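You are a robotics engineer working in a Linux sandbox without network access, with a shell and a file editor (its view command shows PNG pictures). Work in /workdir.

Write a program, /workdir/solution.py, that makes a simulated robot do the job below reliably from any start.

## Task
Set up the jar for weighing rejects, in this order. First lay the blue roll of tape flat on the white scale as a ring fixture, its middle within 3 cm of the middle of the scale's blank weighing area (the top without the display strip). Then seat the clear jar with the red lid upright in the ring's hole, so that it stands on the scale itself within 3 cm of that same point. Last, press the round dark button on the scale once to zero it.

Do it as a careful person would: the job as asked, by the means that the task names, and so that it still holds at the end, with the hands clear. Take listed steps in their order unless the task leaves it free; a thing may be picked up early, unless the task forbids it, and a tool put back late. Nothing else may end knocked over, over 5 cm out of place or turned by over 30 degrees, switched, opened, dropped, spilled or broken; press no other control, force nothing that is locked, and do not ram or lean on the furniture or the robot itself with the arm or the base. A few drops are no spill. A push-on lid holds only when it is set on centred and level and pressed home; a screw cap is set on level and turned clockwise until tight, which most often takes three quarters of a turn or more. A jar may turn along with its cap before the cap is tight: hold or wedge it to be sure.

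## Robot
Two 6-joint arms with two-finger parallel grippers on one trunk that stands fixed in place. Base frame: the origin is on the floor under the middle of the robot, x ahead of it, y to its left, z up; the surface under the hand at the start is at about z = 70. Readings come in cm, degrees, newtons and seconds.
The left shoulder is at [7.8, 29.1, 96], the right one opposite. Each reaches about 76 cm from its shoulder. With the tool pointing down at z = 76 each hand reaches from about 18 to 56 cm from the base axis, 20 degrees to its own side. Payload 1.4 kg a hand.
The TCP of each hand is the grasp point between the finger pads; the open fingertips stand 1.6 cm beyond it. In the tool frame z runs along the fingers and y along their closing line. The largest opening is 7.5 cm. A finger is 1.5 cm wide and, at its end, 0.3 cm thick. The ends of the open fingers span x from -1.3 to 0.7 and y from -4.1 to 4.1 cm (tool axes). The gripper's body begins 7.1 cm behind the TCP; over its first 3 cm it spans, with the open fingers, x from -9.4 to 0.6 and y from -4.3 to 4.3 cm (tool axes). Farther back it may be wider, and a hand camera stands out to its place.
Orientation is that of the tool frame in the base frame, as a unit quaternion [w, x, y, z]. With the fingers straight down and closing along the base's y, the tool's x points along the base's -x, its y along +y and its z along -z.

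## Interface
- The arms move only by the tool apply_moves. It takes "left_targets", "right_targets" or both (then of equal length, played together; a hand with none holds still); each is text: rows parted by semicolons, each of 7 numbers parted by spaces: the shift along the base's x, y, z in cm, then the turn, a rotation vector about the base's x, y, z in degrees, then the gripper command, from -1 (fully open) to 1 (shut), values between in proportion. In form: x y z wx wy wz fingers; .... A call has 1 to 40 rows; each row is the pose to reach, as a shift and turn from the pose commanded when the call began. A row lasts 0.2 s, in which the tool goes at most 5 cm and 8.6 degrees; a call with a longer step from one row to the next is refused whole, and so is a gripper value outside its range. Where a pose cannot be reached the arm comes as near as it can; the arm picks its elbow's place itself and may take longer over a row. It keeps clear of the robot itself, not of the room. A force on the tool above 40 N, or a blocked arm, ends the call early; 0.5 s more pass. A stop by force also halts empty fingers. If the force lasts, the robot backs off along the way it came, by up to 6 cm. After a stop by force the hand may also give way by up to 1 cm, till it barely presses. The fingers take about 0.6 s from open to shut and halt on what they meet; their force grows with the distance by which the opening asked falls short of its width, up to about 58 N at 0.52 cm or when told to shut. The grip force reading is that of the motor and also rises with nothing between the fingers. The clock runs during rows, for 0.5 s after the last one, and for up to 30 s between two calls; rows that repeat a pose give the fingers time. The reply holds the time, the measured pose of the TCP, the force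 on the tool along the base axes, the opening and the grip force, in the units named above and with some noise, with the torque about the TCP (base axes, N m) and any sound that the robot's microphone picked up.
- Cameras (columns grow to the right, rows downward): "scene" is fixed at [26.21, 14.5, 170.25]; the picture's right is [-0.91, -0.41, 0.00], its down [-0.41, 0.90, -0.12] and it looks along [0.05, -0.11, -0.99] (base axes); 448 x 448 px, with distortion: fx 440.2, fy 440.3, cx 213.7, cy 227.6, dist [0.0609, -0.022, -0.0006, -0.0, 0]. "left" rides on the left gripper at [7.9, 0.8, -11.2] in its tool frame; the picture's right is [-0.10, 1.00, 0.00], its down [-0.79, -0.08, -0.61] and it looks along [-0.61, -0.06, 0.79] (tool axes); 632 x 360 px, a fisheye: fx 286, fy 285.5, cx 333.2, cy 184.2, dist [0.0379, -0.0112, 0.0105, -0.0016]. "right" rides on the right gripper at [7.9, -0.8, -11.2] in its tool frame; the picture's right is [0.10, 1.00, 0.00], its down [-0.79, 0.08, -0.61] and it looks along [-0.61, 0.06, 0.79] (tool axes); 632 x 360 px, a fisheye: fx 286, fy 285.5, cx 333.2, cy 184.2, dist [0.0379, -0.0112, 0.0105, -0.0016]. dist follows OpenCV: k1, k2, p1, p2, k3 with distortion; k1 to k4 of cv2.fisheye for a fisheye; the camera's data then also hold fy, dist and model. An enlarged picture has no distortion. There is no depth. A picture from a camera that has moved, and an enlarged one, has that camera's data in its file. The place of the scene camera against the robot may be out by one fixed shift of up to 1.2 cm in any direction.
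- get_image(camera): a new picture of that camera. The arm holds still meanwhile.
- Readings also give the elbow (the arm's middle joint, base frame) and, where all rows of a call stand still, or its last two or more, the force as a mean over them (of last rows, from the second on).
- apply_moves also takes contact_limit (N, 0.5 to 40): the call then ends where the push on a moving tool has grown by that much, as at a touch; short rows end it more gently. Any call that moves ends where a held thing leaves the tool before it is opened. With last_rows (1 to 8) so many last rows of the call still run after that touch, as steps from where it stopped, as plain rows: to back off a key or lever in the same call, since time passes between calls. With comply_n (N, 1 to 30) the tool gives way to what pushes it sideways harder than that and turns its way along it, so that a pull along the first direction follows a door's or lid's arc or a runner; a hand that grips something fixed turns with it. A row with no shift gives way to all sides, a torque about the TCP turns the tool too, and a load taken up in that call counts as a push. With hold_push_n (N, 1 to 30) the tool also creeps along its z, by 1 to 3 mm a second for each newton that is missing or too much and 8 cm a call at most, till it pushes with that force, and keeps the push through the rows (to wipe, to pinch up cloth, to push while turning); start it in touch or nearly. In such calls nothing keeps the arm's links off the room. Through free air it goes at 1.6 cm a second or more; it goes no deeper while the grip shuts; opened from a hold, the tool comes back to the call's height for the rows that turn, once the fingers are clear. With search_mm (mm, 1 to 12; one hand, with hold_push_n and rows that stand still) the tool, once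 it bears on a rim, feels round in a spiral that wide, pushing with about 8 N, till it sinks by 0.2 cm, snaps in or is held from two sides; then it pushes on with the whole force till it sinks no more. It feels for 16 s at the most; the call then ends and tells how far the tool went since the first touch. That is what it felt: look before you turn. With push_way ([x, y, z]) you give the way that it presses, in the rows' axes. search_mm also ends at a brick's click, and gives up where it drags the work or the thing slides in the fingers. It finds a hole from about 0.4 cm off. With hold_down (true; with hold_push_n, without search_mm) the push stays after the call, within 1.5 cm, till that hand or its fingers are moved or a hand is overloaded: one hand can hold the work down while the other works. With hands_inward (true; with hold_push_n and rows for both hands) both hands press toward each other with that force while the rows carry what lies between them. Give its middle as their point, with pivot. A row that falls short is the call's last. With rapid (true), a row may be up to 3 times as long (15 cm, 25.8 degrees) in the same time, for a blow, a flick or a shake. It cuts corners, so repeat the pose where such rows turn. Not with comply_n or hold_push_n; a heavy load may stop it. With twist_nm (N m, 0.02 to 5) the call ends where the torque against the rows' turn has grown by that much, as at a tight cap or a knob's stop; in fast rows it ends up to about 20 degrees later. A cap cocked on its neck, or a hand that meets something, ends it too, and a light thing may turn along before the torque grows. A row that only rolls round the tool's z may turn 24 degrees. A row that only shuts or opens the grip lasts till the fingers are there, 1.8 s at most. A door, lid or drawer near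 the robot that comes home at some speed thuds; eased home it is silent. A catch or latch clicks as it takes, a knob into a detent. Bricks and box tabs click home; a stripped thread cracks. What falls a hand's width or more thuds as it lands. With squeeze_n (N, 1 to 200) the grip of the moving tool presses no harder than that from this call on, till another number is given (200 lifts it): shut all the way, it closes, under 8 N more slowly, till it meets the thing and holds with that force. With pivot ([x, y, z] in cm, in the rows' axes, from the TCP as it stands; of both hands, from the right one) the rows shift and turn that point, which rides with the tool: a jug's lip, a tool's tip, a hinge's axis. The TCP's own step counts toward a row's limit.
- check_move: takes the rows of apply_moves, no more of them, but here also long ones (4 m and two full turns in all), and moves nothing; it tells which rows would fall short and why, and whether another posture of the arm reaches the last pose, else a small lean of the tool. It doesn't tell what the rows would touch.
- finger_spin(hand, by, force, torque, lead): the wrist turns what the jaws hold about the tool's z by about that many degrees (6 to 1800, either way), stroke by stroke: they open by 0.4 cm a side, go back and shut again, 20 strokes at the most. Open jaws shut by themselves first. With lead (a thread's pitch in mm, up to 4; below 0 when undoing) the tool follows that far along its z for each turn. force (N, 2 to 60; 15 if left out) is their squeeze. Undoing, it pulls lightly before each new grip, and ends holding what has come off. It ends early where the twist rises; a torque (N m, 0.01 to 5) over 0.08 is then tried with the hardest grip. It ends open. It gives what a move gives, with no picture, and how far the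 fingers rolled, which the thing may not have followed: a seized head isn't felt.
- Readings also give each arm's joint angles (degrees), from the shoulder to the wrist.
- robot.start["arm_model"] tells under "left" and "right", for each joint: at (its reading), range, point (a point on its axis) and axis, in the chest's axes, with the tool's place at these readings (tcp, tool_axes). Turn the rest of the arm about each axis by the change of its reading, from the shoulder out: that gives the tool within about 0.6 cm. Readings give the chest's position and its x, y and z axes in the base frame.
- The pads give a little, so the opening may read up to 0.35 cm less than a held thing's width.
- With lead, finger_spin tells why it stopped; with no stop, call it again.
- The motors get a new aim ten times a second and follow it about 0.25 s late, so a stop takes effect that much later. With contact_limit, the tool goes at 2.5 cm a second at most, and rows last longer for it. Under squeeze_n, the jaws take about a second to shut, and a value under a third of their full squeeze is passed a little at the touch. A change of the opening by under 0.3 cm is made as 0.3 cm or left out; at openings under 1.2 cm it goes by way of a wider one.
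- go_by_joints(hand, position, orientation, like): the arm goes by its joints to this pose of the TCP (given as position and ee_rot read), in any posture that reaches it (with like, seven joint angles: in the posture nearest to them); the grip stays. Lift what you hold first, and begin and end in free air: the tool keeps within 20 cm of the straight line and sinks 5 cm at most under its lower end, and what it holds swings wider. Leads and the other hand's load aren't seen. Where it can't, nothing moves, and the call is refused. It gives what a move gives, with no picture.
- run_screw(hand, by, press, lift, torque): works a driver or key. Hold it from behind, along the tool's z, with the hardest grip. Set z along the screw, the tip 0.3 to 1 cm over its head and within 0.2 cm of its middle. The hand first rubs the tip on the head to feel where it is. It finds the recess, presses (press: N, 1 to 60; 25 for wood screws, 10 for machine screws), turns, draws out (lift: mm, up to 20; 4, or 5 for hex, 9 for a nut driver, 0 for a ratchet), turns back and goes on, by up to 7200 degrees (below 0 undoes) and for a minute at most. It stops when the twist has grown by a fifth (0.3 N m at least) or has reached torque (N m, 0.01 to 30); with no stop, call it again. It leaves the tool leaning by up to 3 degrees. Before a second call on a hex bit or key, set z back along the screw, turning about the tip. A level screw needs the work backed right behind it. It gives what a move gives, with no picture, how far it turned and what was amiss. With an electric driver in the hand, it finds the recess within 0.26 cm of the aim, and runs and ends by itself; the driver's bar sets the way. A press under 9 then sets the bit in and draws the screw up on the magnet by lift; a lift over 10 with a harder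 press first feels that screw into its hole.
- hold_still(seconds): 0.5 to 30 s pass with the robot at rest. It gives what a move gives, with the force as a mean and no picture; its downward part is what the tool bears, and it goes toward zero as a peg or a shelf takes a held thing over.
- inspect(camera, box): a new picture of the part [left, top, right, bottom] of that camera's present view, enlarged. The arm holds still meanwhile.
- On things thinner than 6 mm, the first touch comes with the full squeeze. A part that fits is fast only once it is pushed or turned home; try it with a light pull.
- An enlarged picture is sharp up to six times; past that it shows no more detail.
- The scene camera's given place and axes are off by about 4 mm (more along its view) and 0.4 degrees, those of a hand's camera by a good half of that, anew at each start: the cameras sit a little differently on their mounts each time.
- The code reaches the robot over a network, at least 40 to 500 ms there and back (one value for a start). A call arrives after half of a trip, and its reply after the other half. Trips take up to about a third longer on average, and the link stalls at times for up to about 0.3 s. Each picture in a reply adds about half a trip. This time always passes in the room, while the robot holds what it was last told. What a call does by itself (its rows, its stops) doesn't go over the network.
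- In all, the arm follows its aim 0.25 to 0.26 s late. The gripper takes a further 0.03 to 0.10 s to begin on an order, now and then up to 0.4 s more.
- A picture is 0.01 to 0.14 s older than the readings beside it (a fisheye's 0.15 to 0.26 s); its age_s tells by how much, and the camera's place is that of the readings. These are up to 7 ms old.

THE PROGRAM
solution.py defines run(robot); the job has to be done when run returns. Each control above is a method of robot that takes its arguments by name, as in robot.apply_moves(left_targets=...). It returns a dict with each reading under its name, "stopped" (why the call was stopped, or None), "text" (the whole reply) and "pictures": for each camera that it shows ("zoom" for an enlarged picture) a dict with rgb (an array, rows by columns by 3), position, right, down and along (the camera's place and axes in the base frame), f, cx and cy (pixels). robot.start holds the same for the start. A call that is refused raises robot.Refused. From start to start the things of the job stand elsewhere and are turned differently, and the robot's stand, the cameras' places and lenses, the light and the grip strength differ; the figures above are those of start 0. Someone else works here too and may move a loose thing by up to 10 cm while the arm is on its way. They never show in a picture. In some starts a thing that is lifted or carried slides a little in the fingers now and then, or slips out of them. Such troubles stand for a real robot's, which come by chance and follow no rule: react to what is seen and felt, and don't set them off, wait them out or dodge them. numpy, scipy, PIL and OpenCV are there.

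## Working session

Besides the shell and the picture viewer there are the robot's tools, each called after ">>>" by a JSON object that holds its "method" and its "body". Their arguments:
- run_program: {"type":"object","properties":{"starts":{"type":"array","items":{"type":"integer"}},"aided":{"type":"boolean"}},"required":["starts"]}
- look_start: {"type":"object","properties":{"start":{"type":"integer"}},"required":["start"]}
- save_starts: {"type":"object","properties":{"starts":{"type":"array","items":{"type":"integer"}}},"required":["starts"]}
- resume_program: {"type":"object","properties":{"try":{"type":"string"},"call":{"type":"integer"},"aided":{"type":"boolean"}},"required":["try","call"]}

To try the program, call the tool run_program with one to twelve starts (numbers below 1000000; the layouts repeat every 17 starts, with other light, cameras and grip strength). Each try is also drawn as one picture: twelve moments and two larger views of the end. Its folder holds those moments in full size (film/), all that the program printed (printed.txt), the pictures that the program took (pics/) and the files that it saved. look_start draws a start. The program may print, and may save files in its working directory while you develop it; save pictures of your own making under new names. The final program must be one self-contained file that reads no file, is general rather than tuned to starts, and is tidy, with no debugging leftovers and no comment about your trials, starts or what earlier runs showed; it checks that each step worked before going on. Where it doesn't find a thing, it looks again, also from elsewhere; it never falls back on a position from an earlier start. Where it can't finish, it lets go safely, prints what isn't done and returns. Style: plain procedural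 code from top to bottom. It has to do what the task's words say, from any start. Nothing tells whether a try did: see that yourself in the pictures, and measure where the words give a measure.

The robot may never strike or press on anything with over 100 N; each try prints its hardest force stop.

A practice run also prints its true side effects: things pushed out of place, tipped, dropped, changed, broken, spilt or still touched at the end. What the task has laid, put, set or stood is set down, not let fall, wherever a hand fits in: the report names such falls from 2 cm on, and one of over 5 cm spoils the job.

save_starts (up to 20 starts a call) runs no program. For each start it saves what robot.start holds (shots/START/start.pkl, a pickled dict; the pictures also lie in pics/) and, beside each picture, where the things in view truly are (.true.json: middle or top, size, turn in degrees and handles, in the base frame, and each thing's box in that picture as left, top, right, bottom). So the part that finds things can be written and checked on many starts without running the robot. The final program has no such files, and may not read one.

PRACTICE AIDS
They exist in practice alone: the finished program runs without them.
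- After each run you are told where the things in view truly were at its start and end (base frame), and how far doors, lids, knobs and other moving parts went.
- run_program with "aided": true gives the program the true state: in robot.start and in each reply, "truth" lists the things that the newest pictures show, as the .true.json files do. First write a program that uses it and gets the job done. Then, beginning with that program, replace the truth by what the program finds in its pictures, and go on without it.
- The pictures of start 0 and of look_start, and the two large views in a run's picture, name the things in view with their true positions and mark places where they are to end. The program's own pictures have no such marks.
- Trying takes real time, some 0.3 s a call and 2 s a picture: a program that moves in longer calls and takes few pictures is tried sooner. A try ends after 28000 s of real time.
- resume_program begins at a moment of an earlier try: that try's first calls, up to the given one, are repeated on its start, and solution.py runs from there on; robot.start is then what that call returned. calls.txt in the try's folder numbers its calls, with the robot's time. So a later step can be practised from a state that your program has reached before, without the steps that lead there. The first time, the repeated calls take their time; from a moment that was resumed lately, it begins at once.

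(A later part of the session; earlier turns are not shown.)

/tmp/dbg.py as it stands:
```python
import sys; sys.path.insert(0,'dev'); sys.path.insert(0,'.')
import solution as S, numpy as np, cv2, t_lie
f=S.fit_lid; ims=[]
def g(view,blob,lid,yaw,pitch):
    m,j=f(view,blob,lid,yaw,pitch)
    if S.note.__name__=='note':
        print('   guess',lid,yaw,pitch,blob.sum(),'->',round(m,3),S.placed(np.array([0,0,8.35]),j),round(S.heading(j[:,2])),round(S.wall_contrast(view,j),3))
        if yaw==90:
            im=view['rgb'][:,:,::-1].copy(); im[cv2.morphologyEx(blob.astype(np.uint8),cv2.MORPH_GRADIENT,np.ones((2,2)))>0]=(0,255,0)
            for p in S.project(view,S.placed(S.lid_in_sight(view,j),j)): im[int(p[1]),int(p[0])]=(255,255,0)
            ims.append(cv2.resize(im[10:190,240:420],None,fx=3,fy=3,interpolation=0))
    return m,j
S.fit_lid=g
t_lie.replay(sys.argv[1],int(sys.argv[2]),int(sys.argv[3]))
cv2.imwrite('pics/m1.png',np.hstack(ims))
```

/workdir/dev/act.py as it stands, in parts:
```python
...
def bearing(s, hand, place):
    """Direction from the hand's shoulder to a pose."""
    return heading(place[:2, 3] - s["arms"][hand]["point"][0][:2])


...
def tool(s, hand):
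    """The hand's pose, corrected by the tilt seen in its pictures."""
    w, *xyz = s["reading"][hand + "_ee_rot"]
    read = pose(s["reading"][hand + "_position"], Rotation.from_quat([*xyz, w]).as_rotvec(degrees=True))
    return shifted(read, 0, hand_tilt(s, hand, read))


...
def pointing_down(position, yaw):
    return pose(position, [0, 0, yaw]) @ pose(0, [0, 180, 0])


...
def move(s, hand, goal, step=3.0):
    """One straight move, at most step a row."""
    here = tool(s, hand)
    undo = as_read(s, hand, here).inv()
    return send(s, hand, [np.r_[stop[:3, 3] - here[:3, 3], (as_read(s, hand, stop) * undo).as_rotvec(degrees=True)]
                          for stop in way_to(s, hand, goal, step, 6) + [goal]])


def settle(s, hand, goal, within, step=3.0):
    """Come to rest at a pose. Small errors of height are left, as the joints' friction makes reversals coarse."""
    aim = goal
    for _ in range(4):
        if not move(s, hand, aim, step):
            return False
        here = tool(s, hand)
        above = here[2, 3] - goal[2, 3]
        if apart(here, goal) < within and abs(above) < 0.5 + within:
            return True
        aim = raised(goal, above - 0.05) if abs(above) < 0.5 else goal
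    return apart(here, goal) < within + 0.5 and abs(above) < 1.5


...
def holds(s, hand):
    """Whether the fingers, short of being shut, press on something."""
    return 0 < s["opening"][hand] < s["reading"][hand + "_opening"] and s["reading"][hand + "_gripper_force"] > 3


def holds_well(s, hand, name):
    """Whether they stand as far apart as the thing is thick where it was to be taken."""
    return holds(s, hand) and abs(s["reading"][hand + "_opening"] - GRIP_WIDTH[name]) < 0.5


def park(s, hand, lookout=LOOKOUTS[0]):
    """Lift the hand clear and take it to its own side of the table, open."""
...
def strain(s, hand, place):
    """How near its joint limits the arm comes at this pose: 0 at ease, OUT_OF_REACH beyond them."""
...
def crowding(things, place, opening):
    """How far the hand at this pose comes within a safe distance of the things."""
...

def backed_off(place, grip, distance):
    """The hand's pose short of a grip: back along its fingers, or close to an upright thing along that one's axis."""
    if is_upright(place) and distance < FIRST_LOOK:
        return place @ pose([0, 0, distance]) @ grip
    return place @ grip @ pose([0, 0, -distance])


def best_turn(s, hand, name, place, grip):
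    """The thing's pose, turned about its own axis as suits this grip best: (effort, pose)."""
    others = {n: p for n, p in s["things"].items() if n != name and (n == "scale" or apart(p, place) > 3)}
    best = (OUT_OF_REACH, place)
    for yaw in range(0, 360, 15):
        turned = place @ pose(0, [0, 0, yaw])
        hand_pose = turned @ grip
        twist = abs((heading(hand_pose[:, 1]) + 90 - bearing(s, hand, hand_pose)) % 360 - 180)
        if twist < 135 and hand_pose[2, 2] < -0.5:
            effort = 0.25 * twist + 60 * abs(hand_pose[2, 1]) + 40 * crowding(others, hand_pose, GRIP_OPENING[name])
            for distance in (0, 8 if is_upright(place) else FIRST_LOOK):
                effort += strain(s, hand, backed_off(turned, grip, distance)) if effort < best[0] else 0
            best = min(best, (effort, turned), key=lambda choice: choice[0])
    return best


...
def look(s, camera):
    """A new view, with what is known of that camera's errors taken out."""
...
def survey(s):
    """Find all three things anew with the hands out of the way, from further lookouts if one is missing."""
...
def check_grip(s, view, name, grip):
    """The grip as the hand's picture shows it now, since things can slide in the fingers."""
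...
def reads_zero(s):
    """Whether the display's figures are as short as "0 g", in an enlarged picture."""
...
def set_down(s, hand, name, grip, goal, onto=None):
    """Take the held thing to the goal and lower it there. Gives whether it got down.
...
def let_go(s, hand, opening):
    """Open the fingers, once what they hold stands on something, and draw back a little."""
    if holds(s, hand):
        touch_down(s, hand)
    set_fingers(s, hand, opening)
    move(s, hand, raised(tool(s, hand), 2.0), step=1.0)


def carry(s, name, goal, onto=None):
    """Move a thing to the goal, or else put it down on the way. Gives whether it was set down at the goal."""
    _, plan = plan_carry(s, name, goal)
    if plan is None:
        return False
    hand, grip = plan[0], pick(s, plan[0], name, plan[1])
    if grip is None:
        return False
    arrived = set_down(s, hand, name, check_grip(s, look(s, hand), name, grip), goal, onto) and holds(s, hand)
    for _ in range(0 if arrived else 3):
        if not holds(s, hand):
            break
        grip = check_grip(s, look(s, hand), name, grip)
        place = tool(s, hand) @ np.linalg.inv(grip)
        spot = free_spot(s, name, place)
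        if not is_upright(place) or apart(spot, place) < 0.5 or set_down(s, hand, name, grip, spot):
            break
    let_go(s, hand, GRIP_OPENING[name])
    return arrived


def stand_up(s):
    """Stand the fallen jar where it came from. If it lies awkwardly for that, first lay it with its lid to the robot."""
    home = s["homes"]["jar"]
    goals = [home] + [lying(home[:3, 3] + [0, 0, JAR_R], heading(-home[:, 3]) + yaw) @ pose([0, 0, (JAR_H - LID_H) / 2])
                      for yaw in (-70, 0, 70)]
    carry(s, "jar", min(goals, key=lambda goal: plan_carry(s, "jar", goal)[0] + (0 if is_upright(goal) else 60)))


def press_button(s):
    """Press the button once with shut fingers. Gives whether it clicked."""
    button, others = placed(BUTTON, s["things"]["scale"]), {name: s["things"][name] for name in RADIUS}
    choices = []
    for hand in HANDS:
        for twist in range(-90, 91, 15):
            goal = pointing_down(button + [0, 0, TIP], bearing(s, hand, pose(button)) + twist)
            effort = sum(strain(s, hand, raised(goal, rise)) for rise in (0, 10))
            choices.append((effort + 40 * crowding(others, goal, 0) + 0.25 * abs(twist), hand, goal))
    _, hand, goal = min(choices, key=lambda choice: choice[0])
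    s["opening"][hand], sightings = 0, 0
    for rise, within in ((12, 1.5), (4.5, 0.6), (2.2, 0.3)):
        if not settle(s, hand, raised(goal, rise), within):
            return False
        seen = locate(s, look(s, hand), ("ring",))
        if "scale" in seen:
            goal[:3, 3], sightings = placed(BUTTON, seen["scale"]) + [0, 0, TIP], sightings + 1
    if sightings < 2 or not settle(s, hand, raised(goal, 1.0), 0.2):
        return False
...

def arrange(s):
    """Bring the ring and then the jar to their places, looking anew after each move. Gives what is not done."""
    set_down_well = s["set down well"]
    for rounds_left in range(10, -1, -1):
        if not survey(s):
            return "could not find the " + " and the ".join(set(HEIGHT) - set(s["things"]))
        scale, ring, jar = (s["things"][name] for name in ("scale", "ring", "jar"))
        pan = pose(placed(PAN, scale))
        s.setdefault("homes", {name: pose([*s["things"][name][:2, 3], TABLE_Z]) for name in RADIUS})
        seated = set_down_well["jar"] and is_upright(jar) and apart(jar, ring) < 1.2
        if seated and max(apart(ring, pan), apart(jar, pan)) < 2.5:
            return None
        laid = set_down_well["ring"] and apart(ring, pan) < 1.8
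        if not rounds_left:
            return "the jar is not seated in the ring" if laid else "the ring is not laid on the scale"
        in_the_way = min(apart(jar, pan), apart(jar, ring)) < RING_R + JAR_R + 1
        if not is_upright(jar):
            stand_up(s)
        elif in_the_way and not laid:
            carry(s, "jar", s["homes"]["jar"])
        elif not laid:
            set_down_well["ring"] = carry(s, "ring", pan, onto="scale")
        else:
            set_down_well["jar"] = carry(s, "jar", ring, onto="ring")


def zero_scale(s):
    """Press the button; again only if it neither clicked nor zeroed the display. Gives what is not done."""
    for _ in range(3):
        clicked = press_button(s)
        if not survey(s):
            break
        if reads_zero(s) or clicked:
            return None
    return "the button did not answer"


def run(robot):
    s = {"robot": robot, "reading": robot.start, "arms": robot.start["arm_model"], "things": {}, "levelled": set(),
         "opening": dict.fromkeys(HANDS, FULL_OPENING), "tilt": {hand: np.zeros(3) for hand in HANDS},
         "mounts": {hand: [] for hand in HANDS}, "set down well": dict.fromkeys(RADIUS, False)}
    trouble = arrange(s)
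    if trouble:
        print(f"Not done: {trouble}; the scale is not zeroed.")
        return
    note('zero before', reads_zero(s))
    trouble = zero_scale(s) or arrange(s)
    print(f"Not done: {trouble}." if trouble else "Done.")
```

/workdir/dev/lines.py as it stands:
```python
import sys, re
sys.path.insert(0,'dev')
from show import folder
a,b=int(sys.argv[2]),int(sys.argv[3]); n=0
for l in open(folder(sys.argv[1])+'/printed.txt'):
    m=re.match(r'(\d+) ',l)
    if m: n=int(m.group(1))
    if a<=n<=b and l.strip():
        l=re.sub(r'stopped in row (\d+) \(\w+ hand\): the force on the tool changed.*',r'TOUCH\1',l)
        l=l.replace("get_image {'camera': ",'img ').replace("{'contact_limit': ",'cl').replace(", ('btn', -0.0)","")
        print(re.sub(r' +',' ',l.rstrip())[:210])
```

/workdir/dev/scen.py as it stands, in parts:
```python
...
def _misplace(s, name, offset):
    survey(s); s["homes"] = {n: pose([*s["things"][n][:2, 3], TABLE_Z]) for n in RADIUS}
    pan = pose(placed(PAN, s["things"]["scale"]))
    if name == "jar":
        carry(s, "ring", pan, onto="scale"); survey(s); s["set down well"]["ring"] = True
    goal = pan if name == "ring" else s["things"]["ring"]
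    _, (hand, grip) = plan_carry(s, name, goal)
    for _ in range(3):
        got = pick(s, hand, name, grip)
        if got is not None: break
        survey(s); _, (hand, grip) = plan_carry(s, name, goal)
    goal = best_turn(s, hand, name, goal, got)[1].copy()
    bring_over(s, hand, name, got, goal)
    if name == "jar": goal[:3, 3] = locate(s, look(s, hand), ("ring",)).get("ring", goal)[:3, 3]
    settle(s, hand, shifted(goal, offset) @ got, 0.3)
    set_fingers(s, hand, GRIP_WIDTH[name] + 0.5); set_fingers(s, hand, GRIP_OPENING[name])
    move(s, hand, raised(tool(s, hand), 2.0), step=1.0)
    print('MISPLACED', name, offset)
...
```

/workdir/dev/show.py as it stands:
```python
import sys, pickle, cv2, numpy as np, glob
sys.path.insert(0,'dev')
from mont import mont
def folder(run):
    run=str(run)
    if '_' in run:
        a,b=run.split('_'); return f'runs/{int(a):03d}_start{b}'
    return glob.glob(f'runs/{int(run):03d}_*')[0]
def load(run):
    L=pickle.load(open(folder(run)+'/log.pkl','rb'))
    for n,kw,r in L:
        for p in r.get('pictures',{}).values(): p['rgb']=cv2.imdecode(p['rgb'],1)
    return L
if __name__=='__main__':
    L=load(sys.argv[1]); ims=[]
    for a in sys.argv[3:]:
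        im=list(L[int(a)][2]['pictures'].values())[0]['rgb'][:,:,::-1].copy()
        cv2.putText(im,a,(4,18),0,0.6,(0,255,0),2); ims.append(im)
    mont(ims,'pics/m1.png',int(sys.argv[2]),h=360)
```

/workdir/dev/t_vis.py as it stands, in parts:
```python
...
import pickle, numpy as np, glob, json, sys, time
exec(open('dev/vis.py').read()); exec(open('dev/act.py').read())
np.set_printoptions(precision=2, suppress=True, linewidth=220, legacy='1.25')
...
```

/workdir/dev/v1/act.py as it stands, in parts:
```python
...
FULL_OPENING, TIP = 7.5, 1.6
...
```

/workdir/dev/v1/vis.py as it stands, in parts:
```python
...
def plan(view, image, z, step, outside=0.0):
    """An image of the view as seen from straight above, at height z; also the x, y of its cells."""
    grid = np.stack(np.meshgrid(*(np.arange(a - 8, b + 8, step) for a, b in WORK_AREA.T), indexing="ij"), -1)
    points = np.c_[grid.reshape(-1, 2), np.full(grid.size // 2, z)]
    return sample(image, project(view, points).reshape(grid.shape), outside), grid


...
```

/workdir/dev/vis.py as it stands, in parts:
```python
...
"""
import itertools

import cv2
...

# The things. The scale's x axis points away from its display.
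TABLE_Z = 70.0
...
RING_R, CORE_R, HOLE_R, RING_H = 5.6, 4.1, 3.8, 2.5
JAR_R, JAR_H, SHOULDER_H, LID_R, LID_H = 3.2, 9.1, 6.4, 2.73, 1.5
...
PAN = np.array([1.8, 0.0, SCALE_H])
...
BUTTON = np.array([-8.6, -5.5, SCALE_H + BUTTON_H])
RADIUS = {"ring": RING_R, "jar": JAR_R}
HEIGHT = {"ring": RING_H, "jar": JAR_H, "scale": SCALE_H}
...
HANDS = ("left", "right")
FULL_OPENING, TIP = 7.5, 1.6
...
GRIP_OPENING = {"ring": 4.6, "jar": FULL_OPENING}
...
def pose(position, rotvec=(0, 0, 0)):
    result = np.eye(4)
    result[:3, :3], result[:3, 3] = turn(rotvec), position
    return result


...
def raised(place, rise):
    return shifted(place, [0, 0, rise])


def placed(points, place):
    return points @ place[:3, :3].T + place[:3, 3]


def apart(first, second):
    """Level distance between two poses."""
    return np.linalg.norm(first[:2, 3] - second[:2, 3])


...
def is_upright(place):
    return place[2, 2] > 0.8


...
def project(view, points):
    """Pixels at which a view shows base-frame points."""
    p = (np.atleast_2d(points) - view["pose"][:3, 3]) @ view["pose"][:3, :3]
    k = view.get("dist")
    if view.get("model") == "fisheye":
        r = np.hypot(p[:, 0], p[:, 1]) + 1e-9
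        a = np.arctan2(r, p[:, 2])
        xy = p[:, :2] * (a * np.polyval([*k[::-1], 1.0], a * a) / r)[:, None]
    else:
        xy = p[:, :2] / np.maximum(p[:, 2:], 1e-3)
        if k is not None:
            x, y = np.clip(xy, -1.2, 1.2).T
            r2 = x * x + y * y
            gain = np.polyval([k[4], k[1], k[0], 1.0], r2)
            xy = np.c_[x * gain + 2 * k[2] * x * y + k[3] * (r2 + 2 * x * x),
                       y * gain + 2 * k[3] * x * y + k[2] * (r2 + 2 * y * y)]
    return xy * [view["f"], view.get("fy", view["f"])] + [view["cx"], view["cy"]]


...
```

```bash
cd /workdir && python - <<'E'
v=open('dev/vis.py').read()
v=v.replace("np.polyval([*k[::-1], 1.0], a * a) / r)","np.polyval([*k[::-1], 1.0], np.minimum(a, 1.5) ** 2) / r)")
open('dev/vis.py','w').write(v)
t=open('dev/act.py').read()
t=t.replace('''            effort = 0.25 * twist + 60 * abs(hand_pose[2, 1]) + 40 * crowding(others, hand_pose, GRIP_OPENING[name])
''','''            effort = 0.25 * twist + 100 * abs(hand_pose[2, 1]) + 40 * crowding(others, hand_pose, GRIP_OPENING[name])
            effort += sum(25 + 25 * (failed[:3, 1] @ hand_pose[:3, 1] > 0.85)
                          for failed in s["failed at"][hand] if apart(failed, hand_pose) < 4)
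''')
t=t.replace('''    """The thing's pose, turned about its own axis as suits this grip best: (effort, pose)."""
''','''    """The thing's pose, turned about its own axis as suits this grip best: (effort, pose).

    Poses like those at which this hand has failed before count as harder, so that it tries another way.
    """
''')
t=t.replace('''    if grip is None:
        return False
    arrived = set_down(s, hand, name, check_grip(s, look(s, hand), name, grip), goal, onto) and holds(s, hand)
''','''    if grip is None:
        s["failed at"][hand].append(s["things"][name] @ plan[1])
        return False
    arrived = set_down(s, hand, name, check_grip(s, look(s, hand), name, grip), goal, onto) and holds(s, hand)
    if not arrived and holds_well(s, hand, name):
        s["failed at"][hand].append(tool(s, hand))
''')
a=t.index('def run(robot)')
t=t[:a]+'''def run(robot):
    s = {"robot": robot, "reading": robot.start, "arms": robot.start["arm_model"], "things": {}, "levelled": set(),
         "opening": dict.fromkeys(HANDS, FULL_OPENING), "tilt": {hand: np.zeros(3) for hand in HANDS},
         "mounts": {hand: [] for hand in HANDS}, "failed at": {hand: [] for hand in HANDS},
         "done": dict.fromkeys(STEPS, False)}
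    try:
        trouble = arrange(s) or zero_scale(s) or arrange(s)
    except robot.Refused as refusal:
        trouble = f"the robot refused a call ({refusal})"
        for hand in HANDS:
            with contextlib.suppress(robot.Refused):
                let_go(s, hand, FULL_OPENING)
                park(s, hand)
    undone = [text for step, text in STEPS.items() if not s["done"][step]]
    print(f"Stopped, as {trouble}. Not done: {', '.join(undone) or 'the last check'}." if trouble else "Done.")
'''
a=t.index('def arrange(s)'); b=t.index('def run(robot)')
t=t[:a]+'''def arrange(s):
    """Bring the ring and then the jar to their places, looking anew after each move. Gives the trouble, if any."""
    done = s["done"]
    for moves_left in range(MOST_MOVES, -1, -1):
        if not survey(s):
            return "there is no sign of the " + " and the ".join(sorted(set(HEIGHT) - set(s["things"])))
        scale, ring, jar = (s["things"][name] for name in ("scale", "ring", "jar"))
        pan = pose(placed(PAN, scale))
        s.setdefault("homes", {name: pose([*s["things"][name][:2, 3], TABLE_Z]) for name in RADIUS})
        done["jar"] &= is_upright(jar) and apart(jar, ring) < 1.2 and max(apart(ring, pan), apart(jar, pan)) < 2.5
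        if done["jar"]:
            return None
        done["ring"] &= apart(ring, pan) < 1.8
        if not moves_left:
            return "too many moves have failed"
        in_the_way = min(apart(jar, pan), apart(jar, ring)) < RING_R + JAR_R + 1
        if not is_upright(jar):
            stand_up(s)
        elif done["ring"]:
            done["jar"] = carry(s, "jar", ring, onto="ring")
        elif in_the_way:
            carry(s, "jar", s["homes"]["jar"])
        else:
            done["ring"] = carry(s, "ring", pan, onto="scale")


def zero_scale(s):
    """Press the button; again only if it neither clicked nor zeroed the display. Gives the trouble, if any."""
    for _ in range(3):
        s["done"]["button"] = press_button(s)
        if not survey(s):
            return "the things are out of sight after the press"
        s["done"]["button"] |= reads_zero(s)
        if s["done"]["button"]:
            return None
    return "the button does not answer"


'''+t[b:]
open('dev/act.py','w').write(t)
v=open('dev/vis.py').read()
v=v.replace('import itertools\n','import contextlib\nimport itertools\n')
v=v.replace('''# The things. The''','''STEPS = {"ring": "laying the ring on the scale", "jar": "seating the jar in the ring", "button": "zeroing the scale"}
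MOST_MOVES = 12

# The things. The''')
open('dev/vis.py','w').write(v)
sc=open('dev/scen.py').read()
sc=sc.replace('''        carry(s, "ring", pan, onto="scale"); survey(s); s["set down well"]["ring"] = True''','''        for _ in range(4):
            if not s["done"]["ring"]: s["done"]["ring"] = carry(s, "ring", pan, onto="scale"); survey(s)''')
open('dev/scen.py','w').write(sc)
E
cat dev/vis.py dev/act.py dev/wrap.py > solution.py; python /tmp/dbg.py 19_13 81 91 2>&1 | tail -2 | cut -c1-150; grep -n "set down well" dev/*.py
```

```text
   guess [ 40.5 -12.   73.2] 315 0 5675 -> 4.366 [ 39.75 -12.22  73.09] -44 0.028
   * left [2.89 2.59 0.  ] {'jar': (([ 40.59, -20.06,  73.7 ]), 90, 0)}
```

```bash
cd /workdir && python - <<'E'
t=open('dev/act.py').read()
t=t.replace('''            effort += sum(25 + 25 * (failed[:3, 1] @ hand_pose[:3, 1] > 0.85)
                          for failed in s["failed at"][hand] if apart(failed, hand_pose) < 4)
''','''            effort += setbacks(s, hand, hand_pose)
''')
t=t.replace('''    """The thing's pose, turned about its own axis as suits this grip best: (effort, pose).

    Poses like those at which this hand has failed before count as harder, so that it tries another way.
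    """
''','''    """The thing's pose, turned about its own axis as suits this grip best: (effort, pose)."""
''')
t=t.replace('''def backed_off(''','''def setbacks(s, hand, place):
    """Added effort for a pose like those at which the hand has failed, so that another way is tried."""
    return sum(25 + 25 * (failed[:3, 1] @ place[:3, 1] > 0.85) for failed in s["failed at"][hand] if apart(failed, place) < 4)


def backed_off(''')
a=t.index('def press_button(s)'); b=t.index('    s["opening"][hand], sightings = 0, 0')
t=t[:a]+'''def plan_press(s):
    """The hand that best reaches the button, and its pose at the touch."""
    button, others = placed(BUTTON, s["things"]["scale"]), {name: s["things"][name] for name in RADIUS}
    choices = []
    for hand, twist in itertools.product(HANDS, range(-90, 91, 15)):
        goal = pointing_down(button + [0, 0, TIP], bearing(s, hand, pose(button)) + twist)
        effort = 0.25 * abs(twist) + 40 * crowding(others, goal, 0) + setbacks(s, hand, goal)
        choices.append((effort + strain(s, hand, goal) + strain(s, hand, raised(goal, 10)), hand, goal))
    return min(choices, key=lambda choice: choice[0])[1:]


def press_button(s, hand, goal):
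    """Home in on the button and press it once with shut fingers. Gives whether it clicked."""
'''+t[b:]
a=t.index('def zero_scale(s)'); b=t.index('def run(robot)')
t=t[:a]+'''def zero_scale(s):
    """Press the button; again only if it neither clicked nor zeroed the display. Gives the trouble, if any."""
    for _ in range(3):
        hand, goal = plan_press(s)
        s["done"]["button"] = press_button(s, hand, goal)
        if not survey(s):
            return "something is out of sight after the press"
        s["done"]["button"] |= reads_zero(s)
        if s["done"]["button"]:
            return None
        s["failed at"][hand].append(goal)
    return "the button does not answer"


'''+t[b:]
open('dev/act.py','w').write(t)
E
ls runs/019_start0; grep -h '^SCENARIOS' runs/019_start0/*.py
```

```text
calls.txt
film
film.png
log.pkl
pics
printed.txt
solution.py
SCENARIOS=[("jar",[0,1.5,3.5]),("jar",[1.8,0,3.5]),("jar",[0,3.2,3.5]),("jar",[0,10,1.5]),("jar",[-1.2,1.2,3.5]),("jar",[0,5.5,3.5])]
```

```bash
cd /workdir && (cat dev/vis.py dev/act.py dev/wrap.py dev/scen.py; grep -h '^SCENARIOS' runs/019_start0/solution.py) > solution.py && python -c "import solution"
```

```text
(no output)
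```

>>> {"method": "run_program", "body": {"starts": [0,1,3,13,16,5], "aided": true}}

```text
start 0: the program ran to its end; ended at 317 s after 221 calls; force stops 0; side effects: none; picture: runs/020_start0/film.png
truly, at the start (base frame, cm): masking tape middle [35.5, -23.3, 71.2], turned 160.0 degrees; kitchen scale pan top [46.8, 2.0, 71.8], turned -90.0 degrees; reject jar middle [45.7, 36.7, 74.4], turned -119.0 degrees; kitchen scale tare button middle [36.4, -3.5, 71.9], slid to -0.0 (shut 0.0, open 0.2); kitchen scale middle [45.0, 2.0, 70.9], turned -90.0 degrees; jar lid middle [45.7, 36.7, 78.4], turned -119.0 degrees; green parts tray middle [66.5, -31.0, 71.7], turned 84.0 degrees; finished cord lock middle [75.7, -16.0, 70.8], turned 109.0 degrees; finished cord lock middle [75.9, -12.2, 70.8], turned -132.0 degrees; finished cord lock middle [75.8, -19.9, 70.8], turned -167.0 degrees
truly, at the end (base frame, cm): masking tape middle [46.8, 2.4, 73.0], turned 174.0 degrees; kitchen scale pan top [46.8, 2.0, 71.8], turned -90.0 degrees; reject jar middle [47.0, 2.1, 76.2], turned 46.0 degrees; kitchen scale tare button middle [36.4, -3.5, 71.9], slid to -0.0 (shut 0.0, open 0.2); jar lid middle [47.0, 2.1, 80.2], turned 46.0 degrees; desk lamp middle [67.4, 31.6, 92.8], turned 20.0 degrees; rubber stamp middle [63.0, 22.0, 73.4], turned -95.0 degrees; kitchen scale middle [45.0, 2.0, 70.9], turned -90.0 degrees; green parts tray middle [66.5, -31.0, 71.7], turned 84.0 degrees
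truly, parts that move: kitchen scale tare button slides from 0 (shut) to 2 (open) mm: -0 at the start, -0 to 2 on the way, -0 at the end; cord lock button slides from 0 (shut) to 3 (open) mm: -0 at the start, -0 to -0 on the way, -0 at the end; desk lamp switch slides from 0 (shut) to 2 (open) mm: -0 at the start, -0 to -0 on the way, -0 at the end

start 1: the program ran to its end; ended at 296 s after 231 calls; force stops 0; side effects: none; picture: runs/020_start1/film.png
truly, at the start (base frame, cm): masking tape middle [42.9, -37.7, 71.2], turned -173.0 degrees; kitchen scale pan top [41.8, -3.0, 71.8], turned -90.0 degrees; reject jar middle [33.0, 11.0, 74.4], turned -62.0 degrees; kitchen scale tare button middle [31.4, -8.5, 71.9], slid to -0.0 (shut 0.0, open 0.2); jar lid middle [33.0, 11.0, 78.4], turned -62.0 degrees; kitchen scale middle [40.0, -3.0, 70.9], turned -90.0 degrees; rubber stamp middle [58.0, 17.0, 73.4], turned -95.0 degrees; green parts tray middle [61.5, -36.0, 71.7], turned 84.0 degrees; desk lamp middle [62.5, 26.6, 92.8], turned 20.0 degrees
truly, at the end (base frame, cm): masking tape middle [42.1, -2.8, 73.0], turned -131.0 degrees; kitchen scale pan top [41.8, -3.0, 71.8], turned -90.0 degrees; reject jar middle [42.3, -2.7, 76.2], turned -18.0 degrees; kitchen scale tare button middle [31.4, -8.5, 71.9], slid to -0.0 (shut 0.0, open 0.2); desk lamp middle [62.5, 26.6, 92.8], turned 20.0 degrees; jar lid middle [42.3, -2.7, 80.2], turned -18.0 degrees; rubber stamp middle [58.0, 17.0, 73.4], turned -95.0 degrees; kitchen scale middle [40.0, -3.0, 70.9], turned -90.0 degrees; green parts tray middle [61.5, -36.0, 71.7], turned 84.0 degrees; desk lamp switch middle [64.4, 34.9, 72.2], slid to -0.0 (shut 0.0, open 0.2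); white parts tray middle [60.5, -55.0, 71.5], turned 93.0 degrees
truly, parts that move: kitchen scale tare button slides from 0 (shut) to 2 (open) mm: -0 at the start, -0 to 2 on the way, -0 at the end; desk lamp switch slides from 0 (shut) to 2 (open) mm: -0 at the start, -0 to -0 on the way, -0 at the end; cord lock button slides from 0 (shut) to 3 (open) mm: -0 at the start, -0 to -0 on the way, -0 at the end

start 3: the program ran to its end; ended at 190 s after 166 calls; force stops 0; side effects: none; picture: runs/020_start3/film.png
truly, at the start (base frame, cm): masking tape middle [47.1, -19.7, 71.2], turned -45.0 degrees; kitchen scale pan top [46.8, 7.0, 71.8], turned -90.0 degrees; reject jar middle [44.1, 29.4, 74.4], turned 178.0 degrees; kitchen scale tare button middle [36.4, 1.5, 71.9], slid to -0.0 (shut 0.0, open 0.2); jar lid middle [44.1, 29.4, 78.4], turned 178.0 degrees; kitchen scale middle [45.0, 7.0, 70.9], turned -90.0 degrees; white parts tray middle [65.5, -45.0, 71.5], turned 93.0 degrees; rubber stamp middle [63.0, 27.0, 73.4], turned -95.0 degrees; desk lamp middle [67.5, 36.6, 92.8], turned 20.0 degrees
truly, at the end (base frame, cm): masking tape middle [47.2, 8.1, 73.0], turned 0.0 degrees; kitchen scale pan top [46.8, 7.0, 71.8], turned -90.0 degrees; reject jar middle [47.6, 7.7, 76.7], turned 128.0 degrees; kitchen scale tare button middle [36.4, 1.5, 71.9], slid to -0.0 (shut 0.0, open 0.2); jar lid middle [48.7, 6.8, 80.5], turned 128.0 degrees; kitchen scale middle [45.0, 7.0, 70.9], turned -90.0 degrees; desk lamp middle [67.5, 36.6, 92.8], turned 20.0 degrees; rubber stamp middle [63.0, 27.0, 73.4], turned -95.0 degrees; green parts tray middle [66.5, -26.0, 71.7], turned 84.0 degrees; white parts tray middle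 [65.5, -45.0, 71.5], turned 93.0 degrees
truly, parts that move: kitchen scale tare button slides from 0 (shut) to 2 (open) mm: -0 at the start, -0 to -0 on the way, -0 at the end; cord lock button slides from 0 (shut) to 3 (open) mm: -0 at the start, -0 to -0 on the way, -0 at the end; desk lamp switch slides from 0 (shut) to 2 (open) mm: -0 at the start, -0 to -0 on the way, -0 at the end

start 13: the program ran to its end; ended at 248 s after 239 calls; force stops 0; side effects: none; picture: runs/020_start13/film.png
truly, at the start (base frame, cm): masking tape middle [45.8, -17.5, 71.2], turned 90.0 degrees; kitchen scale pan top [41.8, 7.0, 71.8], turned -90.0 degrees; reject jar middle [39.1, 40.5, 74.4], turned 157.0 degrees; kitchen scale tare button middle [31.4, 1.5, 71.9], slid to -0.0 (shut 0.0, open 0.2); jar lid middle [39.1, 40.5, 78.4], turned 157.0 degrees; white parts tray middle [60.5, -45.0, 71.5], turned 93.0 degrees; kitchen scale middle [40.0, 7.0, 70.9], turned -90.0 degrees; rubber stamp middle [58.0, 27.0, 73.4], turned -95.0 degrees; desk lamp middle [62.5, 36.6, 92.8], turned 20.0 degrees; green parts tray middle [61.5, -26.0, 71.7], turned 84.0 degrees; cord lock plunger middle [70.9, -43.2, 70.2], turned -62.0 degrees; cord lock plunger middle [71.9, -45.2, 70.2], turned -36.0 degrees; cord lock plunger middle [71.7, -41.3, 70.2], turned 41.0 degrees; cord lock plunger middle [72.6, -47.4, 70.2], turned -176.0 degrees; cord lock housing middle [72.8, -42.9, 70.4], turned 104.0 degrees; cord lock plunger middle [72.6, -39.3, 70.2], turned 18.0 degrees
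truly, at the end (base frame, cm): masking tape middle [41.8, 7.2, 73.0], turned 116.0 degrees; kitchen scale pan top [41.8, 7.0, 71.8], turned -90.0 degrees; reject jar middle [42.1, 6.7, 76.2], turned 86.0 degrees; kitchen scale tare button middle [31.4, 1.5, 71.9], slid to -0.0 (shut 0.0, open 0.2); jar lid middle [42.1, 6.7, 80.2], turned 86.0 degrees; desk lamp middle [62.5, 36.6, 92.8], turned 20.0 degrees; kitchen scale middle [40.0, 7.0, 70.9], turned -90.0 degrees; rubber stamp middle [58.0, 27.0, 73.4], turned -95.0 degrees; green parts tray middle [60.3, -21.2, 71.7], turned 86.0 degrees; white parts tray middle [60.5, -45.0, 71.5], turned 93.0 degrees; desk lamp switch middle [64.4, 44.9, 72.2], slid to -0.0 (shut 0.0, open 0.2)
truly, parts that move: kitchen scale tare button slides from 0 (shut) to 2 (open) mm: -0 at the start, -0 to 2 on the way, -0 at the end; desk lamp switch slides from 0 (shut) to 2 (open) mm: -0 at the start, -0 to -0 on the way, -0 at the end; cord lock button slides from 0 (shut) to 3 (open) mm: -0 at the start, -0 to -0 on the way, -0 at the end

start 16: the program ran to its end; ended at 214 s after 145 calls; force stops 0; side effects: pick jar tipped; picture: runs/020_start16/film.png
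truly, at the start (base frame, cm): masking tape middle [32.2, -29.0, 71.2], turned -48.0 degrees; kitchen scale pan top [41.8, 2.0, 71.8], turned -90.0 degrees; reject jar middle [31.8, 18.5, 74.4], turned -78.0 degrees; kitchen scale tare button middle [31.4, -3.5, 71.9], slid to -0.0 (shut 0.0, open 0.2); jar lid middle [31.8, 18.5, 78.4], turned -78.0 degrees; kitchen scale middle [40.0, 2.0, 70.9], turned -90.0 degrees; rubber stamp middle [58.0, 22.0, 73.4], turned -95.0 degrees; green parts tray middle [61.5, -31.0, 71.7], turned 84.0 degrees; desk lamp middle [62.5, 31.6, 92.8], turned 20.0 degrees; cord lock button middle [70.1, -16.2, 70.8], slid to -0.0 (shut 0.0, open 0.3); finished cord lock middle [70.8, -19.9, 70.8], turned -167.0 degrees; finished cord lock middle [70.7, -16.0, 70.8], turned 109.0 degrees; finished cord lock middle [70.9, -12.2, 70.8], turned -132.0 degrees
truly, at the end (base frame, cm): masking tape middle [41.3, 1.2, 73.0], turned -4.0 degrees; kitchen scale pan top [41.8, 2.0, 71.8], turned -90.0 degrees; reject jar middle [-3.1, 37.6, 3.2], turned -158.0 degrees; kitchen scale tare button middle [31.4, -3.5, 71.9], slid to -0.0 (shut 0.0, open 0.2); kitchen scale middle [40.0, 2.0, 70.9], turned -90.0 degrees; rubber stamp middle [58.0, 22.0, 73.4], turned -95.0 degrees; desk lamp middle [62.5, 31.6, 92.8], turned 20.0 degrees; green parts tray middle [61.5, -31.0, 71.7], turned 84.0 degrees; cord lock button middle [70.1, -16.2, 70.8], slid to -0.0 (shut 0.0, open 0.3); finished cord lock middle [70.7, -16.0, 70.8], turned 109.0 degrees; finished cord lock middle [70.8, -19.9, 70.8], turned -167.0 degrees; finished cord lock middle [70.9, -12.2, 70.8], turned -132.0 degrees; desk lamp switch middle [64.4, 39.9, 72.2], slid to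 -0.0 (shut 0.0, open 0.2); blue parts tray middle [73.0, -16.0, 71.7], turned 94.0 degrees
truly, parts that move: kitchen scale tare button slides from 0 (shut) to 2 (open) mm: -0 at the start, -0 to -0 on the way, -0 at the end; cord lock button slides from 0 (shut) to 3 (open) mm: -0 at the start, -0 to -0 on the way, -0 at the end; desk lamp switch slides from 0 (shut) to 2 (open) mm: -0 at the start, -0 to -0 on the way, -0 at the end

start 5: the program ran to its end; ended at 98 s after 92 calls; force stops 0; side effects: pick jar tipped; picture: runs/020_start5/film.png
truly, at the start (base frame, cm): masking tape middle [34.3, -31.6, 71.2], turned 151.0 degrees; kitchen scale pan top [46.8, 2.0, 71.8], turned -90.0 degrees; reject jar middle [30.7, 25.3, 74.4], turned 100.0 degrees; kitchen scale tare button middle [36.4, -3.5, 71.9], slid to -0.0 (shut 0.0, open 0.2); jar lid middle [30.7, 25.3, 78.4], turned 100.0 degrees; kitchen scale middle [45.0, 2.0, 70.9], turned -90.0 degrees; rubber stamp middle [63.0, 22.0, 73.4], turned -95.0 degrees; desk lamp middle [67.5, 31.6, 92.8], turned 20.0 degrees
truly, at the end (base frame, cm): masking tape middle [46.7, 2.2, 73.0], turned 165.0 degrees; kitchen scale pan top [46.8, 2.0, 71.8], turned -90.0 degrees; reject jar middle [40.9, 25.0, 74.7], turned -59.0 degrees; kitchen scale tare button middle [36.4, -3.5, 71.9], slid to -0.0 (shut 0.0, open 0.2); jar lid middle [40.9, 25.0, 70.7], turned -59.0 degrees; kitchen scale middle [45.0, 2.0, 70.9], turned -90.0 degrees; rubber stamp middle [63.0, 22.0, 73.4], turned -95.0 degrees; desk lamp middle [67.5, 31.6, 92.8], turned 20.0 degrees; green parts tray middle [66.5, -31.0, 71.7], turned 84.0 degrees
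truly, parts that move: kitchen scale tare button slides from 0 (shut) to 2 (open) mm: -0 at the start, -0 to -0 on the way, -0 at the end; cord lock button slides from 0 (shut) to 3 (open) mm: -0 at the start, -0 to -0 on the way, -0 at the end; desk lamp switch slides from 0 (shut) to 2 (open) mm: -0 at the start, -0 to -0 on the way, -0 at the end
```

```bash
cd /workdir; python dev/summ.py 20 | sed -e 's/MOVED/MV/g' | cut -c1-700
```

```text
020_start0 222 calls 312s 0.4@73.0 0.2@76.2 d0.4 MISPLACED jar [0, 10, 1.5]Done. 60 held  jar tilt 5 | 64 held  jar tilt 8 | 68 let  jar [ 0.2  0.3 -0.9] tilt 6 | 71 MV  jar [ 4.2  4.7 -2.6] tilt 97 | 72 MV  jar [ 1.5 -0.6 -0.1] tilt 90 | 123 held  jar tilt 90 | 209 click
020_start1 232 calls 292s 0.4@73.0 0.6@76.2 d0.2 MISPLACED jar [-1.2, 1.2, 3.5]Done. 73 MV tape [-0.6  0.6  0. ] tilt 0 | 73 held  jar tilt 6 | 75 let  jar [ 1.9 -0.8 -3.1] tilt 61 | 91 MV  jar [-0.1  0.5  0. ] tilt 61 | 91 MV tape [0.  0.8 0. ] tilt 0 | 115 held  jar tilt 61 | 117 MV tape [-0.6 -0.3  0. ] tilt 0 | 117 held  jar tilt 63 | 219 click
020_start3 167 calls 182s 1.2@73.0 1.1@76.7 d0.6 MISPLACED jar [0, 1.5, 3.5]Stopped, as too many moves have failed. Not done: seating the jar in the ring, zeroing the scale. 38 held up [0.41 0.46 1.44] | 78 let  jar [ 0.2 -0.3 -1.4] tilt 11 | 81 MV  jar [ 0.7 -0.3 -1.1] tilt 21
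020_start5 93 calls 97s 0.2@73.0 23.7@74.7 d23.5 MISPLACED jar [0, 10, 1.5]Stopped, as there is no sign of the jar. Not done: seating the jar in the ring, zeroing the scale. 72 STOP the held thing left the tool;  | 72 let  jar [ 2.9 -3.6 -3.2] tilt 0 | 74 MV  jar [-1.9 11.9 -0.7] tilt 151 | 75 MV  jar [ 0.5  2.5 -0.4] tilt 171 | 76 MV  jar [ 0.5 -0.3 -0.2] tilt 177
020_start13 240 calls 246s 0.2@73.0 0.4@76.2 d0.6 MISPLACED jar [0, 3.2, 3.5]Done. 8 MV tape [4.8 3.6 0. ] tilt 0 | 10 MV tape [ 1.2  0.9 -0.1] tilt 0 | 81 let  jar [ 0.1 -0.3 -1.1] tilt 5 | 84 MV  jar [ -2.6 -12.5  -1.6] tilt 161 | 85 MV  jar [ 14.5 -15.4  -3.9] tilt 91 | 108 MV  jar [ 0.4 -0.4  0. ] tilt 91 | 129 held  jar tilt 92 | 227 click
020_start16 146 calls 211s 0.9@73.0 57.3@3.2 d57.4 MISPLACED jar [1.8, 0, 3.5]Stopped, as there is no sign of the jar. Not done: seating the jar in the ring, zeroing the scale. 70 let  jar [-3.  -0.1 -3.2] tilt 80 | 99 MV  jar [-0.3 -0.6  0. ] tilt 69 | 99 MV tape [-0.2 -0.8  0.1] tilt 0 | 100 held  jar tilt 66 | 129 let  jar [-29.    8.4 -72.1] tilt 63 | 129 thud | 130 MV  jar [-9.7 19.9 -5.1] tilt 90 | 130 thud
```

```bash
cd /workdir && python dev/lines.py 20_16 96 130 | grep -v -e weak -e '\* lying' | sed -e "s/('tape'[^)]*), //" -e "s/'scale.*'jar'/'jar'/" | cut -c1-150
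```

```text
96 t149.4 r 6 by [ 2.11 -0.65 -0.89 1.68 20.46 -21.47 -1. ] -> [39.15 1.6 82.43] F [-8.9, -7.5, 0.0] op 7.45 0.0
97 t150.8 r 2 by [ 0.06 -0.07 -0.78 0.17 1.09 -0.92 -1. ] -> [39.18 1.59 81.67] F [-5.6, -3.3, 0.1] op 7.45 0.0
98 t153.2 r 7 by [ 0.2 -0.12 -3.47 0.23 0.04 0.01 -1. ] -> [39.93 1.95 78.83] F [0.7, 0.4, 1.9] op 7.45 0.3
99 t155.5 r 7 by [-0.4 -0.52 -3.47 -1.04 0.82 0.33 -1. ] -> [39.55 1.6 76.14] F [-1.9, -0.5, 6.5] op 7.45 0.0
 * before grip [0.02 0.17 0.78]
100 t157.9 r 4 by [ 0. 0. 0. 0. 0. 0. -0.52] {'squeeze_n': 15} -> [39.57 1.62 76.14] F [-4.5, -3.9, 6.7] op 6.46 9.5
101 img 'right'} [(' jar', [40.3, 1.4, 76.5], 66)]
 * held jar 5.71614586342271
102 t161.3 r 9 by [ 0. 0. 7.14 0. 0. 0. -0.52] -> [38.67 0.83 80.46] F [-1.3, -1.6, -1.6] op 6.46 9.4
103 img 'right'} [(' jar', [39.5, 0.7, 80.7], 64)]
 * held jar 5.71614586342271
104 t163.9 r 5 by [ 0.04 2.69 2.85 1.91 -1.28 15.76 -0.52] -> [39.29 3.47 84.46] F [-5.2, -5.8, -0.2] op 6.46 9.3
105 img 'right'} [(' jar', [40.2, 3.4, 84.8], 67)]
 * held jar 5.71614586342271
106 t166.2 r 4 by [-1.43 1.96 -1.13 -0.79 1.68 16.31 -0.52] -> [37.85 5.47 83.42] F [-5.3, -4.9, -1.0] op 6.46 9.8
107 img 'right'} [(' jar', [38.8, 5.7, 83.7], 65)]
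 * held jar 5.71614586342271
108 t168.6 r 4 by [-0.85 1.86 -0.07 0.18 0.72 15.88 -0.52] -> [37.03 7.12 83.53] F [1.0, 0.7, 0.2] op 6.46 9.4
109 img 'right'} [(' jar', [38.0, 7.6, 83.7], 65)]
 * held jar 5.71614586342271
110 t170.4 r 4 by [-0.88 2.11 -0.15 -0.38 0.72 16.32 -0.52] -> [36.72 7.07 82.82] F [1.9, 2.7, -0.7] op 6.46 9.3
111 img 'right'} [(' jar', [37.6, 7.5, 82.9], 64)]
 * held jar 5.71614586342271
112 t172.0 r 8 by [-1.43 4.07 0.68 -6.1 -1.34 35.81 -0.52] -> [36.73 7.32 83.45] F [-3.4, -3.5, 0.6] op 6.46 9.4
113 img 'right'} [(' jar', [37.7, 7.9, 83.7], 65)]
 * held jar 5.71614586342271
114 t173.8 r 12 by [ -2.29 5.72 0.22 -20.25 -5.33 59.87 -0.52] -> [36.24 7.16 82.3 ] F [3.4, 3.1, -2.3] op 6.46 9.8
115 img 'right'} [(' jar', [37.1, 7.7, 82.3], 63)]
 * held jar 5.71614586342271
116 t175.4 r 17 by [ -2.66 7.78 0.08 -31.82 -9.69 84.53 -0.52] -> [36.05 7.21 82.38] F [-0.7, -1.0, -2.0] op 6.46 9.5
117 img 'right'} [(' jar', [36.9, 7.8, 82.5], 63)]
 * held jar 5.71614586342271
118 t177.1 r 21 by [ -3.33 9.63 -1.55 -45.39 -14.18 108.62 -0.52] -> [36.07 7.45 82.95] F [-2.0, -1.4, -0.1] op 6.46 9.7
119 img 'right'} [(' jar', [36.9, 8.1, 83.1], 64)]
 * held jar 5.71614586342271
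120 t179.2 r 40 by [ -4.2 11.3 -4.49 -60.28 -19.36 132.2 -0.52] -> [35.97 7.85 83.11] F [-0.3, 0.9, -0.3] op 6.46 9.8
121 img 'right'} [(' jar', [36.9, 8.5, 83.3], 65)]
 * held jar 5.71614586342271
122 t181.2 r 40 by [ -4.1 10.9 -5.59 -60.35 -20.84 130.13 -0.52] -> [35.75 8.22 82.69] F [0.4, -1.4, 1.5] op 6.46 9.3
123 t182.5 r 40 by [ -3.88 10.53 -5.17 -59.94 -21.43 128.88 -0.52] -> [35.67 8.36 82.59] F [-0.4, -0.2, 0.9] op 6.46 9.7
124 t184.0 r 40 by [ -3.8 10.39 -5.07 -59.69 -21.99 127.98 -0.52] -> [35.16 8.63 82.27] F [0.0, -0.2, 2.2] op 6.46 9.1
125 t185.3 r 40 by [ -3.29 10.12 -4.75 -58.34 -22.69 126.46 -0.52] -> [35.08 8.87 82.04] F [0.4, -0.8, 0.0] op 6.46 9.1
126 img 'right'} [(' jar', [35.9, 9.6, 82.2], 65)]
 * held jar 5.71614586342271
127 t187.3 r 2 by [ 0. 0. -0.6 0. 0. 0. -0.52] -> [34.68 8.48 80.36] F [-0.5, -1.1, -0.6] op 6.46 9.6
128 t188.7 r 2 by [ 0. 0. -0.6 0. 0. 0. -0.52] -> [34.86 8.69 80.33] F [-1.3, -1.0, -1.4] op 6.46 9.7
129 t190.6 r 4 by [ 0. 0. 0. 0. 0. 0. -1.] -> [34.87 8.71 80.48] F [-2.9, -3.0, -0.5] op 7.51 0.1 [('heard', 'thud')]
130 t192.1 r 3 by [ 0. 0. 2. 0. 0. 0. -1.] -> [34.89 8.77 82.83] F [-0.9, -1.8, 1.1] op 7.51 0.0 [('heard', 'thud')]
```

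```bash
cd /workdir && python dev/lines.py 20_3 81 104 | grep -v -e '\* lying' | sed -e "s/('tape'[^)]*), //" -e "s/'scale.*'ring'/'ring'/" | cut -c1-150
```

```text
81 t84.3 l 4 by [ 0. 0. 5.56 0. 0. 0. -1. ] -> [46.49 10.17 86.14] F [-0.3, 1.0, -2.0] op 7.49 0.0
82 t86.7 l 9 by [-15.49 21.83 8.86 2.52 7.49 30.14 -1. ] -> [31.5 31.89 95.73] F [1.8, -0.3, -0.3] op 7.49 0.1
83 img 'scene'} [(' jar', [47.6, 7.7, 76.7], 20)]
 * scene {'ring': (([46.47, 8.25, 71.61]), 0, 0.71), 'jar': (([48.01, 7.23, 71.61]), 0, 1.0)}
84 img 'left'} [(' jar', [47.6, 7.7, 76.7], 20)]
 * weak [('jar', ([49. , 6.8, 71.8]), 0.27)]
 * left [ 0.64 -4.12 0. ] {'ring': (([47.49, 7.7 , 71.52]), 0, 0.53)}
85 img 'right'} [(' jar', [47.6, 7.7, 76.7], 20)]
 * weak [('jar', ([45.1, 8.6, 71.8]), 0.34)]
 * right [ 0.55 -5.4 0. ] {'ring': (([43.37, 9.19, 71.64]), 0, 0.37)}
 * plan jar 11 left [0.5 0.87 0. ] [ 0.15 -0.09 -0.98] [47.75 7.38 76.56]
86 t91.2 l 11 by [ 14.15 -23.3 -5.39 -1.72 -8.47 -30.02 -1. ] -> [45.29 8.99 90.79] F [-5.4, 3.4, -1.4] op 7.49 0.1
87 img 'left'} [(' jar', [47.6, 7.7, 76.7], 20)]
 * weak [('jar', ([48.7, 7.4, 71.8]), 0.35)]
 * left [ 0.73 -3.76 0. ] {'ring': (([47.31, 8.62, 71.5 ]), 0, 0.55)}
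88 t93.0 l 3 by [ 2.46 -1.61 -5.03 -0.3 -0.26 -0.33 -1. ] -> [47.66 7.32 85.85] F [-6.0, 3.7, 0.4] op 7.49 0.0
89 img 'left'} [(' jar', [47.6, 7.7, 76.7], 20)]
 * weak [('scale', ([46. , 7.5, 70. ]), 0.2), ('jar', ([49. , 7.4, 71.8]), 0.22)]
 * weak [('scale', ([46. , 7.5, 70. ]), 0.2)]
 * left [ 0.87 -3.57 0. ] {'ring': (([47.41, 8.66, 71.61]), 0, 0.37)}
90 t96.1 l 9 by [-16.66 24.68 9.15 1.87 9.27 29.9 -1. ] -> [31.53 31.86 94.5 ] F [4.2, -0.6, 0.5] op 7.49 0.0
91 img 'scene'} [(' jar', [47.6, 7.7, 76.7], 20)]
 * scene {'ring': (([46.47, 8.24, 71.6 ]), 0, 0.72), 'jar': (([48.01, 7.24, 71.6 ]), 0, 1.0)}
92 img 'left'} [(' jar', [47.6, 7.7, 76.7], 20)]
 * weak [('jar', ([48.7, 6.8, 71.8]), 0.33)]
 * left [ 0.64 -3.78 0. ] {'ring': (([47.36, 7.62, 71.46]), 0, 0.52)}
93 img 'right'} [(' jar', [47.6, 7.7, 76.7], 20)]
 * weak [('jar', ([45.1, 8.6, 71.8]), 0.3)]
 * right [ 0.55 -5.44 0. ] {'ring': (([43.39, 9.15, 71.66]), 0, 0.36)}
 * plan jar 82 left [-0.26 0.97 0. ] [ 0.17 0.04 -0.98] [47.72 7.16 76.55]
94 t100.7 l 11 by [ 13.85 -25.33 -4.16 4.56 -9.52 14.99 -1. ] -> [45.13 6.64 90.92] F [-3.2, 2.5, -1.1] op 7.49 0.1
95 img 'left'} [(' jar', [47.6, 7.7, 76.7], 20)]
 * weak [('scale', ([47. , 7.5, 70. ]), 0.15), ('jar', ([48.7, 7.4, 71.8]), 0.42)]
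 * weak [('jar', ([48.7, 7.4, 71.8]), 0.46)]
 * left [ 0.31 -3.39 0. ] {'ring': (([47.18, 8.66, 71.5 ]), 0, 0.55)}
96 t102.6 l 3 by [ 2.59 0.52 -5.17 0.78 -0.37 0.46 -1. ] -> [47.46 6.91 85.64] F [-4.4, 0.9, -0.4] op 7.49 0.0
97 img 'left'} [(' jar', [47.6, 7.7, 76.7], 20)]
 * weak [('scale', ([48., 8., 70.]), 0.12), ('jar', ([49. , 7.7, 71.8]), 0.34)]
 * weak [('jar', ([49. , 7.7, 71.8]), 0.25)]
 * left [ 0.18 -3.27 0. ] {'ring': (([47.41, 8.79, 71.56]), 0, 0.5)}
98 t105.6 l 9 by [-16.46 25.09 9.36 -4.2 9.61 -15.01 -1. ] -> [31.54 32.06 94.38] F [3.9, -0.4, 0.8] op 7.49 0.0
99 img 'scene'} [(' jar', [47.6, 7.7, 76.7], 20)]
 * scene {'ring': (([46.47, 8.25, 71.6 ]), 0, 0.71), 'jar': (([48.01, 7.23, 71.6 ]), 0, 1.0)}
100 img 'left'} [(' jar', [47.6, 7.7, 76.7], 20)]
 * weak [('jar', ([48.7, 6.5, 71.8]), 0.46)]
 * left [ 0.5 -3.71 0. ] {'ring': (([47.37, 7.61, 71.51]), 0, 0.54)}
101 img 'right'} [(' jar', [47.6, 7.7, 76.7], 20)]
 * weak [('jar', ([45.1, 8.6, 71.8]), 0.29)]
 * right [ 0.59 -5.48 0. ] {'ring': (([43.38, 9.09, 71.7 ]), 0, 0.3)}
 * plan jar 133 left [0.97 0.26 0. ] [ 0.04 -0.17 -0.98] [47.93 7.52 76.55]
102 t110.9 l 14 by [ 15.76 -22.19 -4.04 -9.86 -6.76 -74.54 -1. ] -> [47.06 9.99 91.18] F [-3.9, 2.4, -0.2] op 7.49 0.0
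103 img 'left'} [(' jar', [47.6, 7.7, 76.7], 20)]
 * weak [('jar', ([48.7, 7.4, 71.8]), 0.39)]
 * left [ 0.86 -3.82 0. ] {'ring': (([47.28, 8.58, 71.45]), 0, 0.49)}
104 t112.9 l 4 by [ 0.87 -2.47 -5.43 0. 0.31 -0.46 -1. ] -> [47.99 7.6 85.49] F [-11.1, 7.2, -0.9] op 7.49 0.0
```

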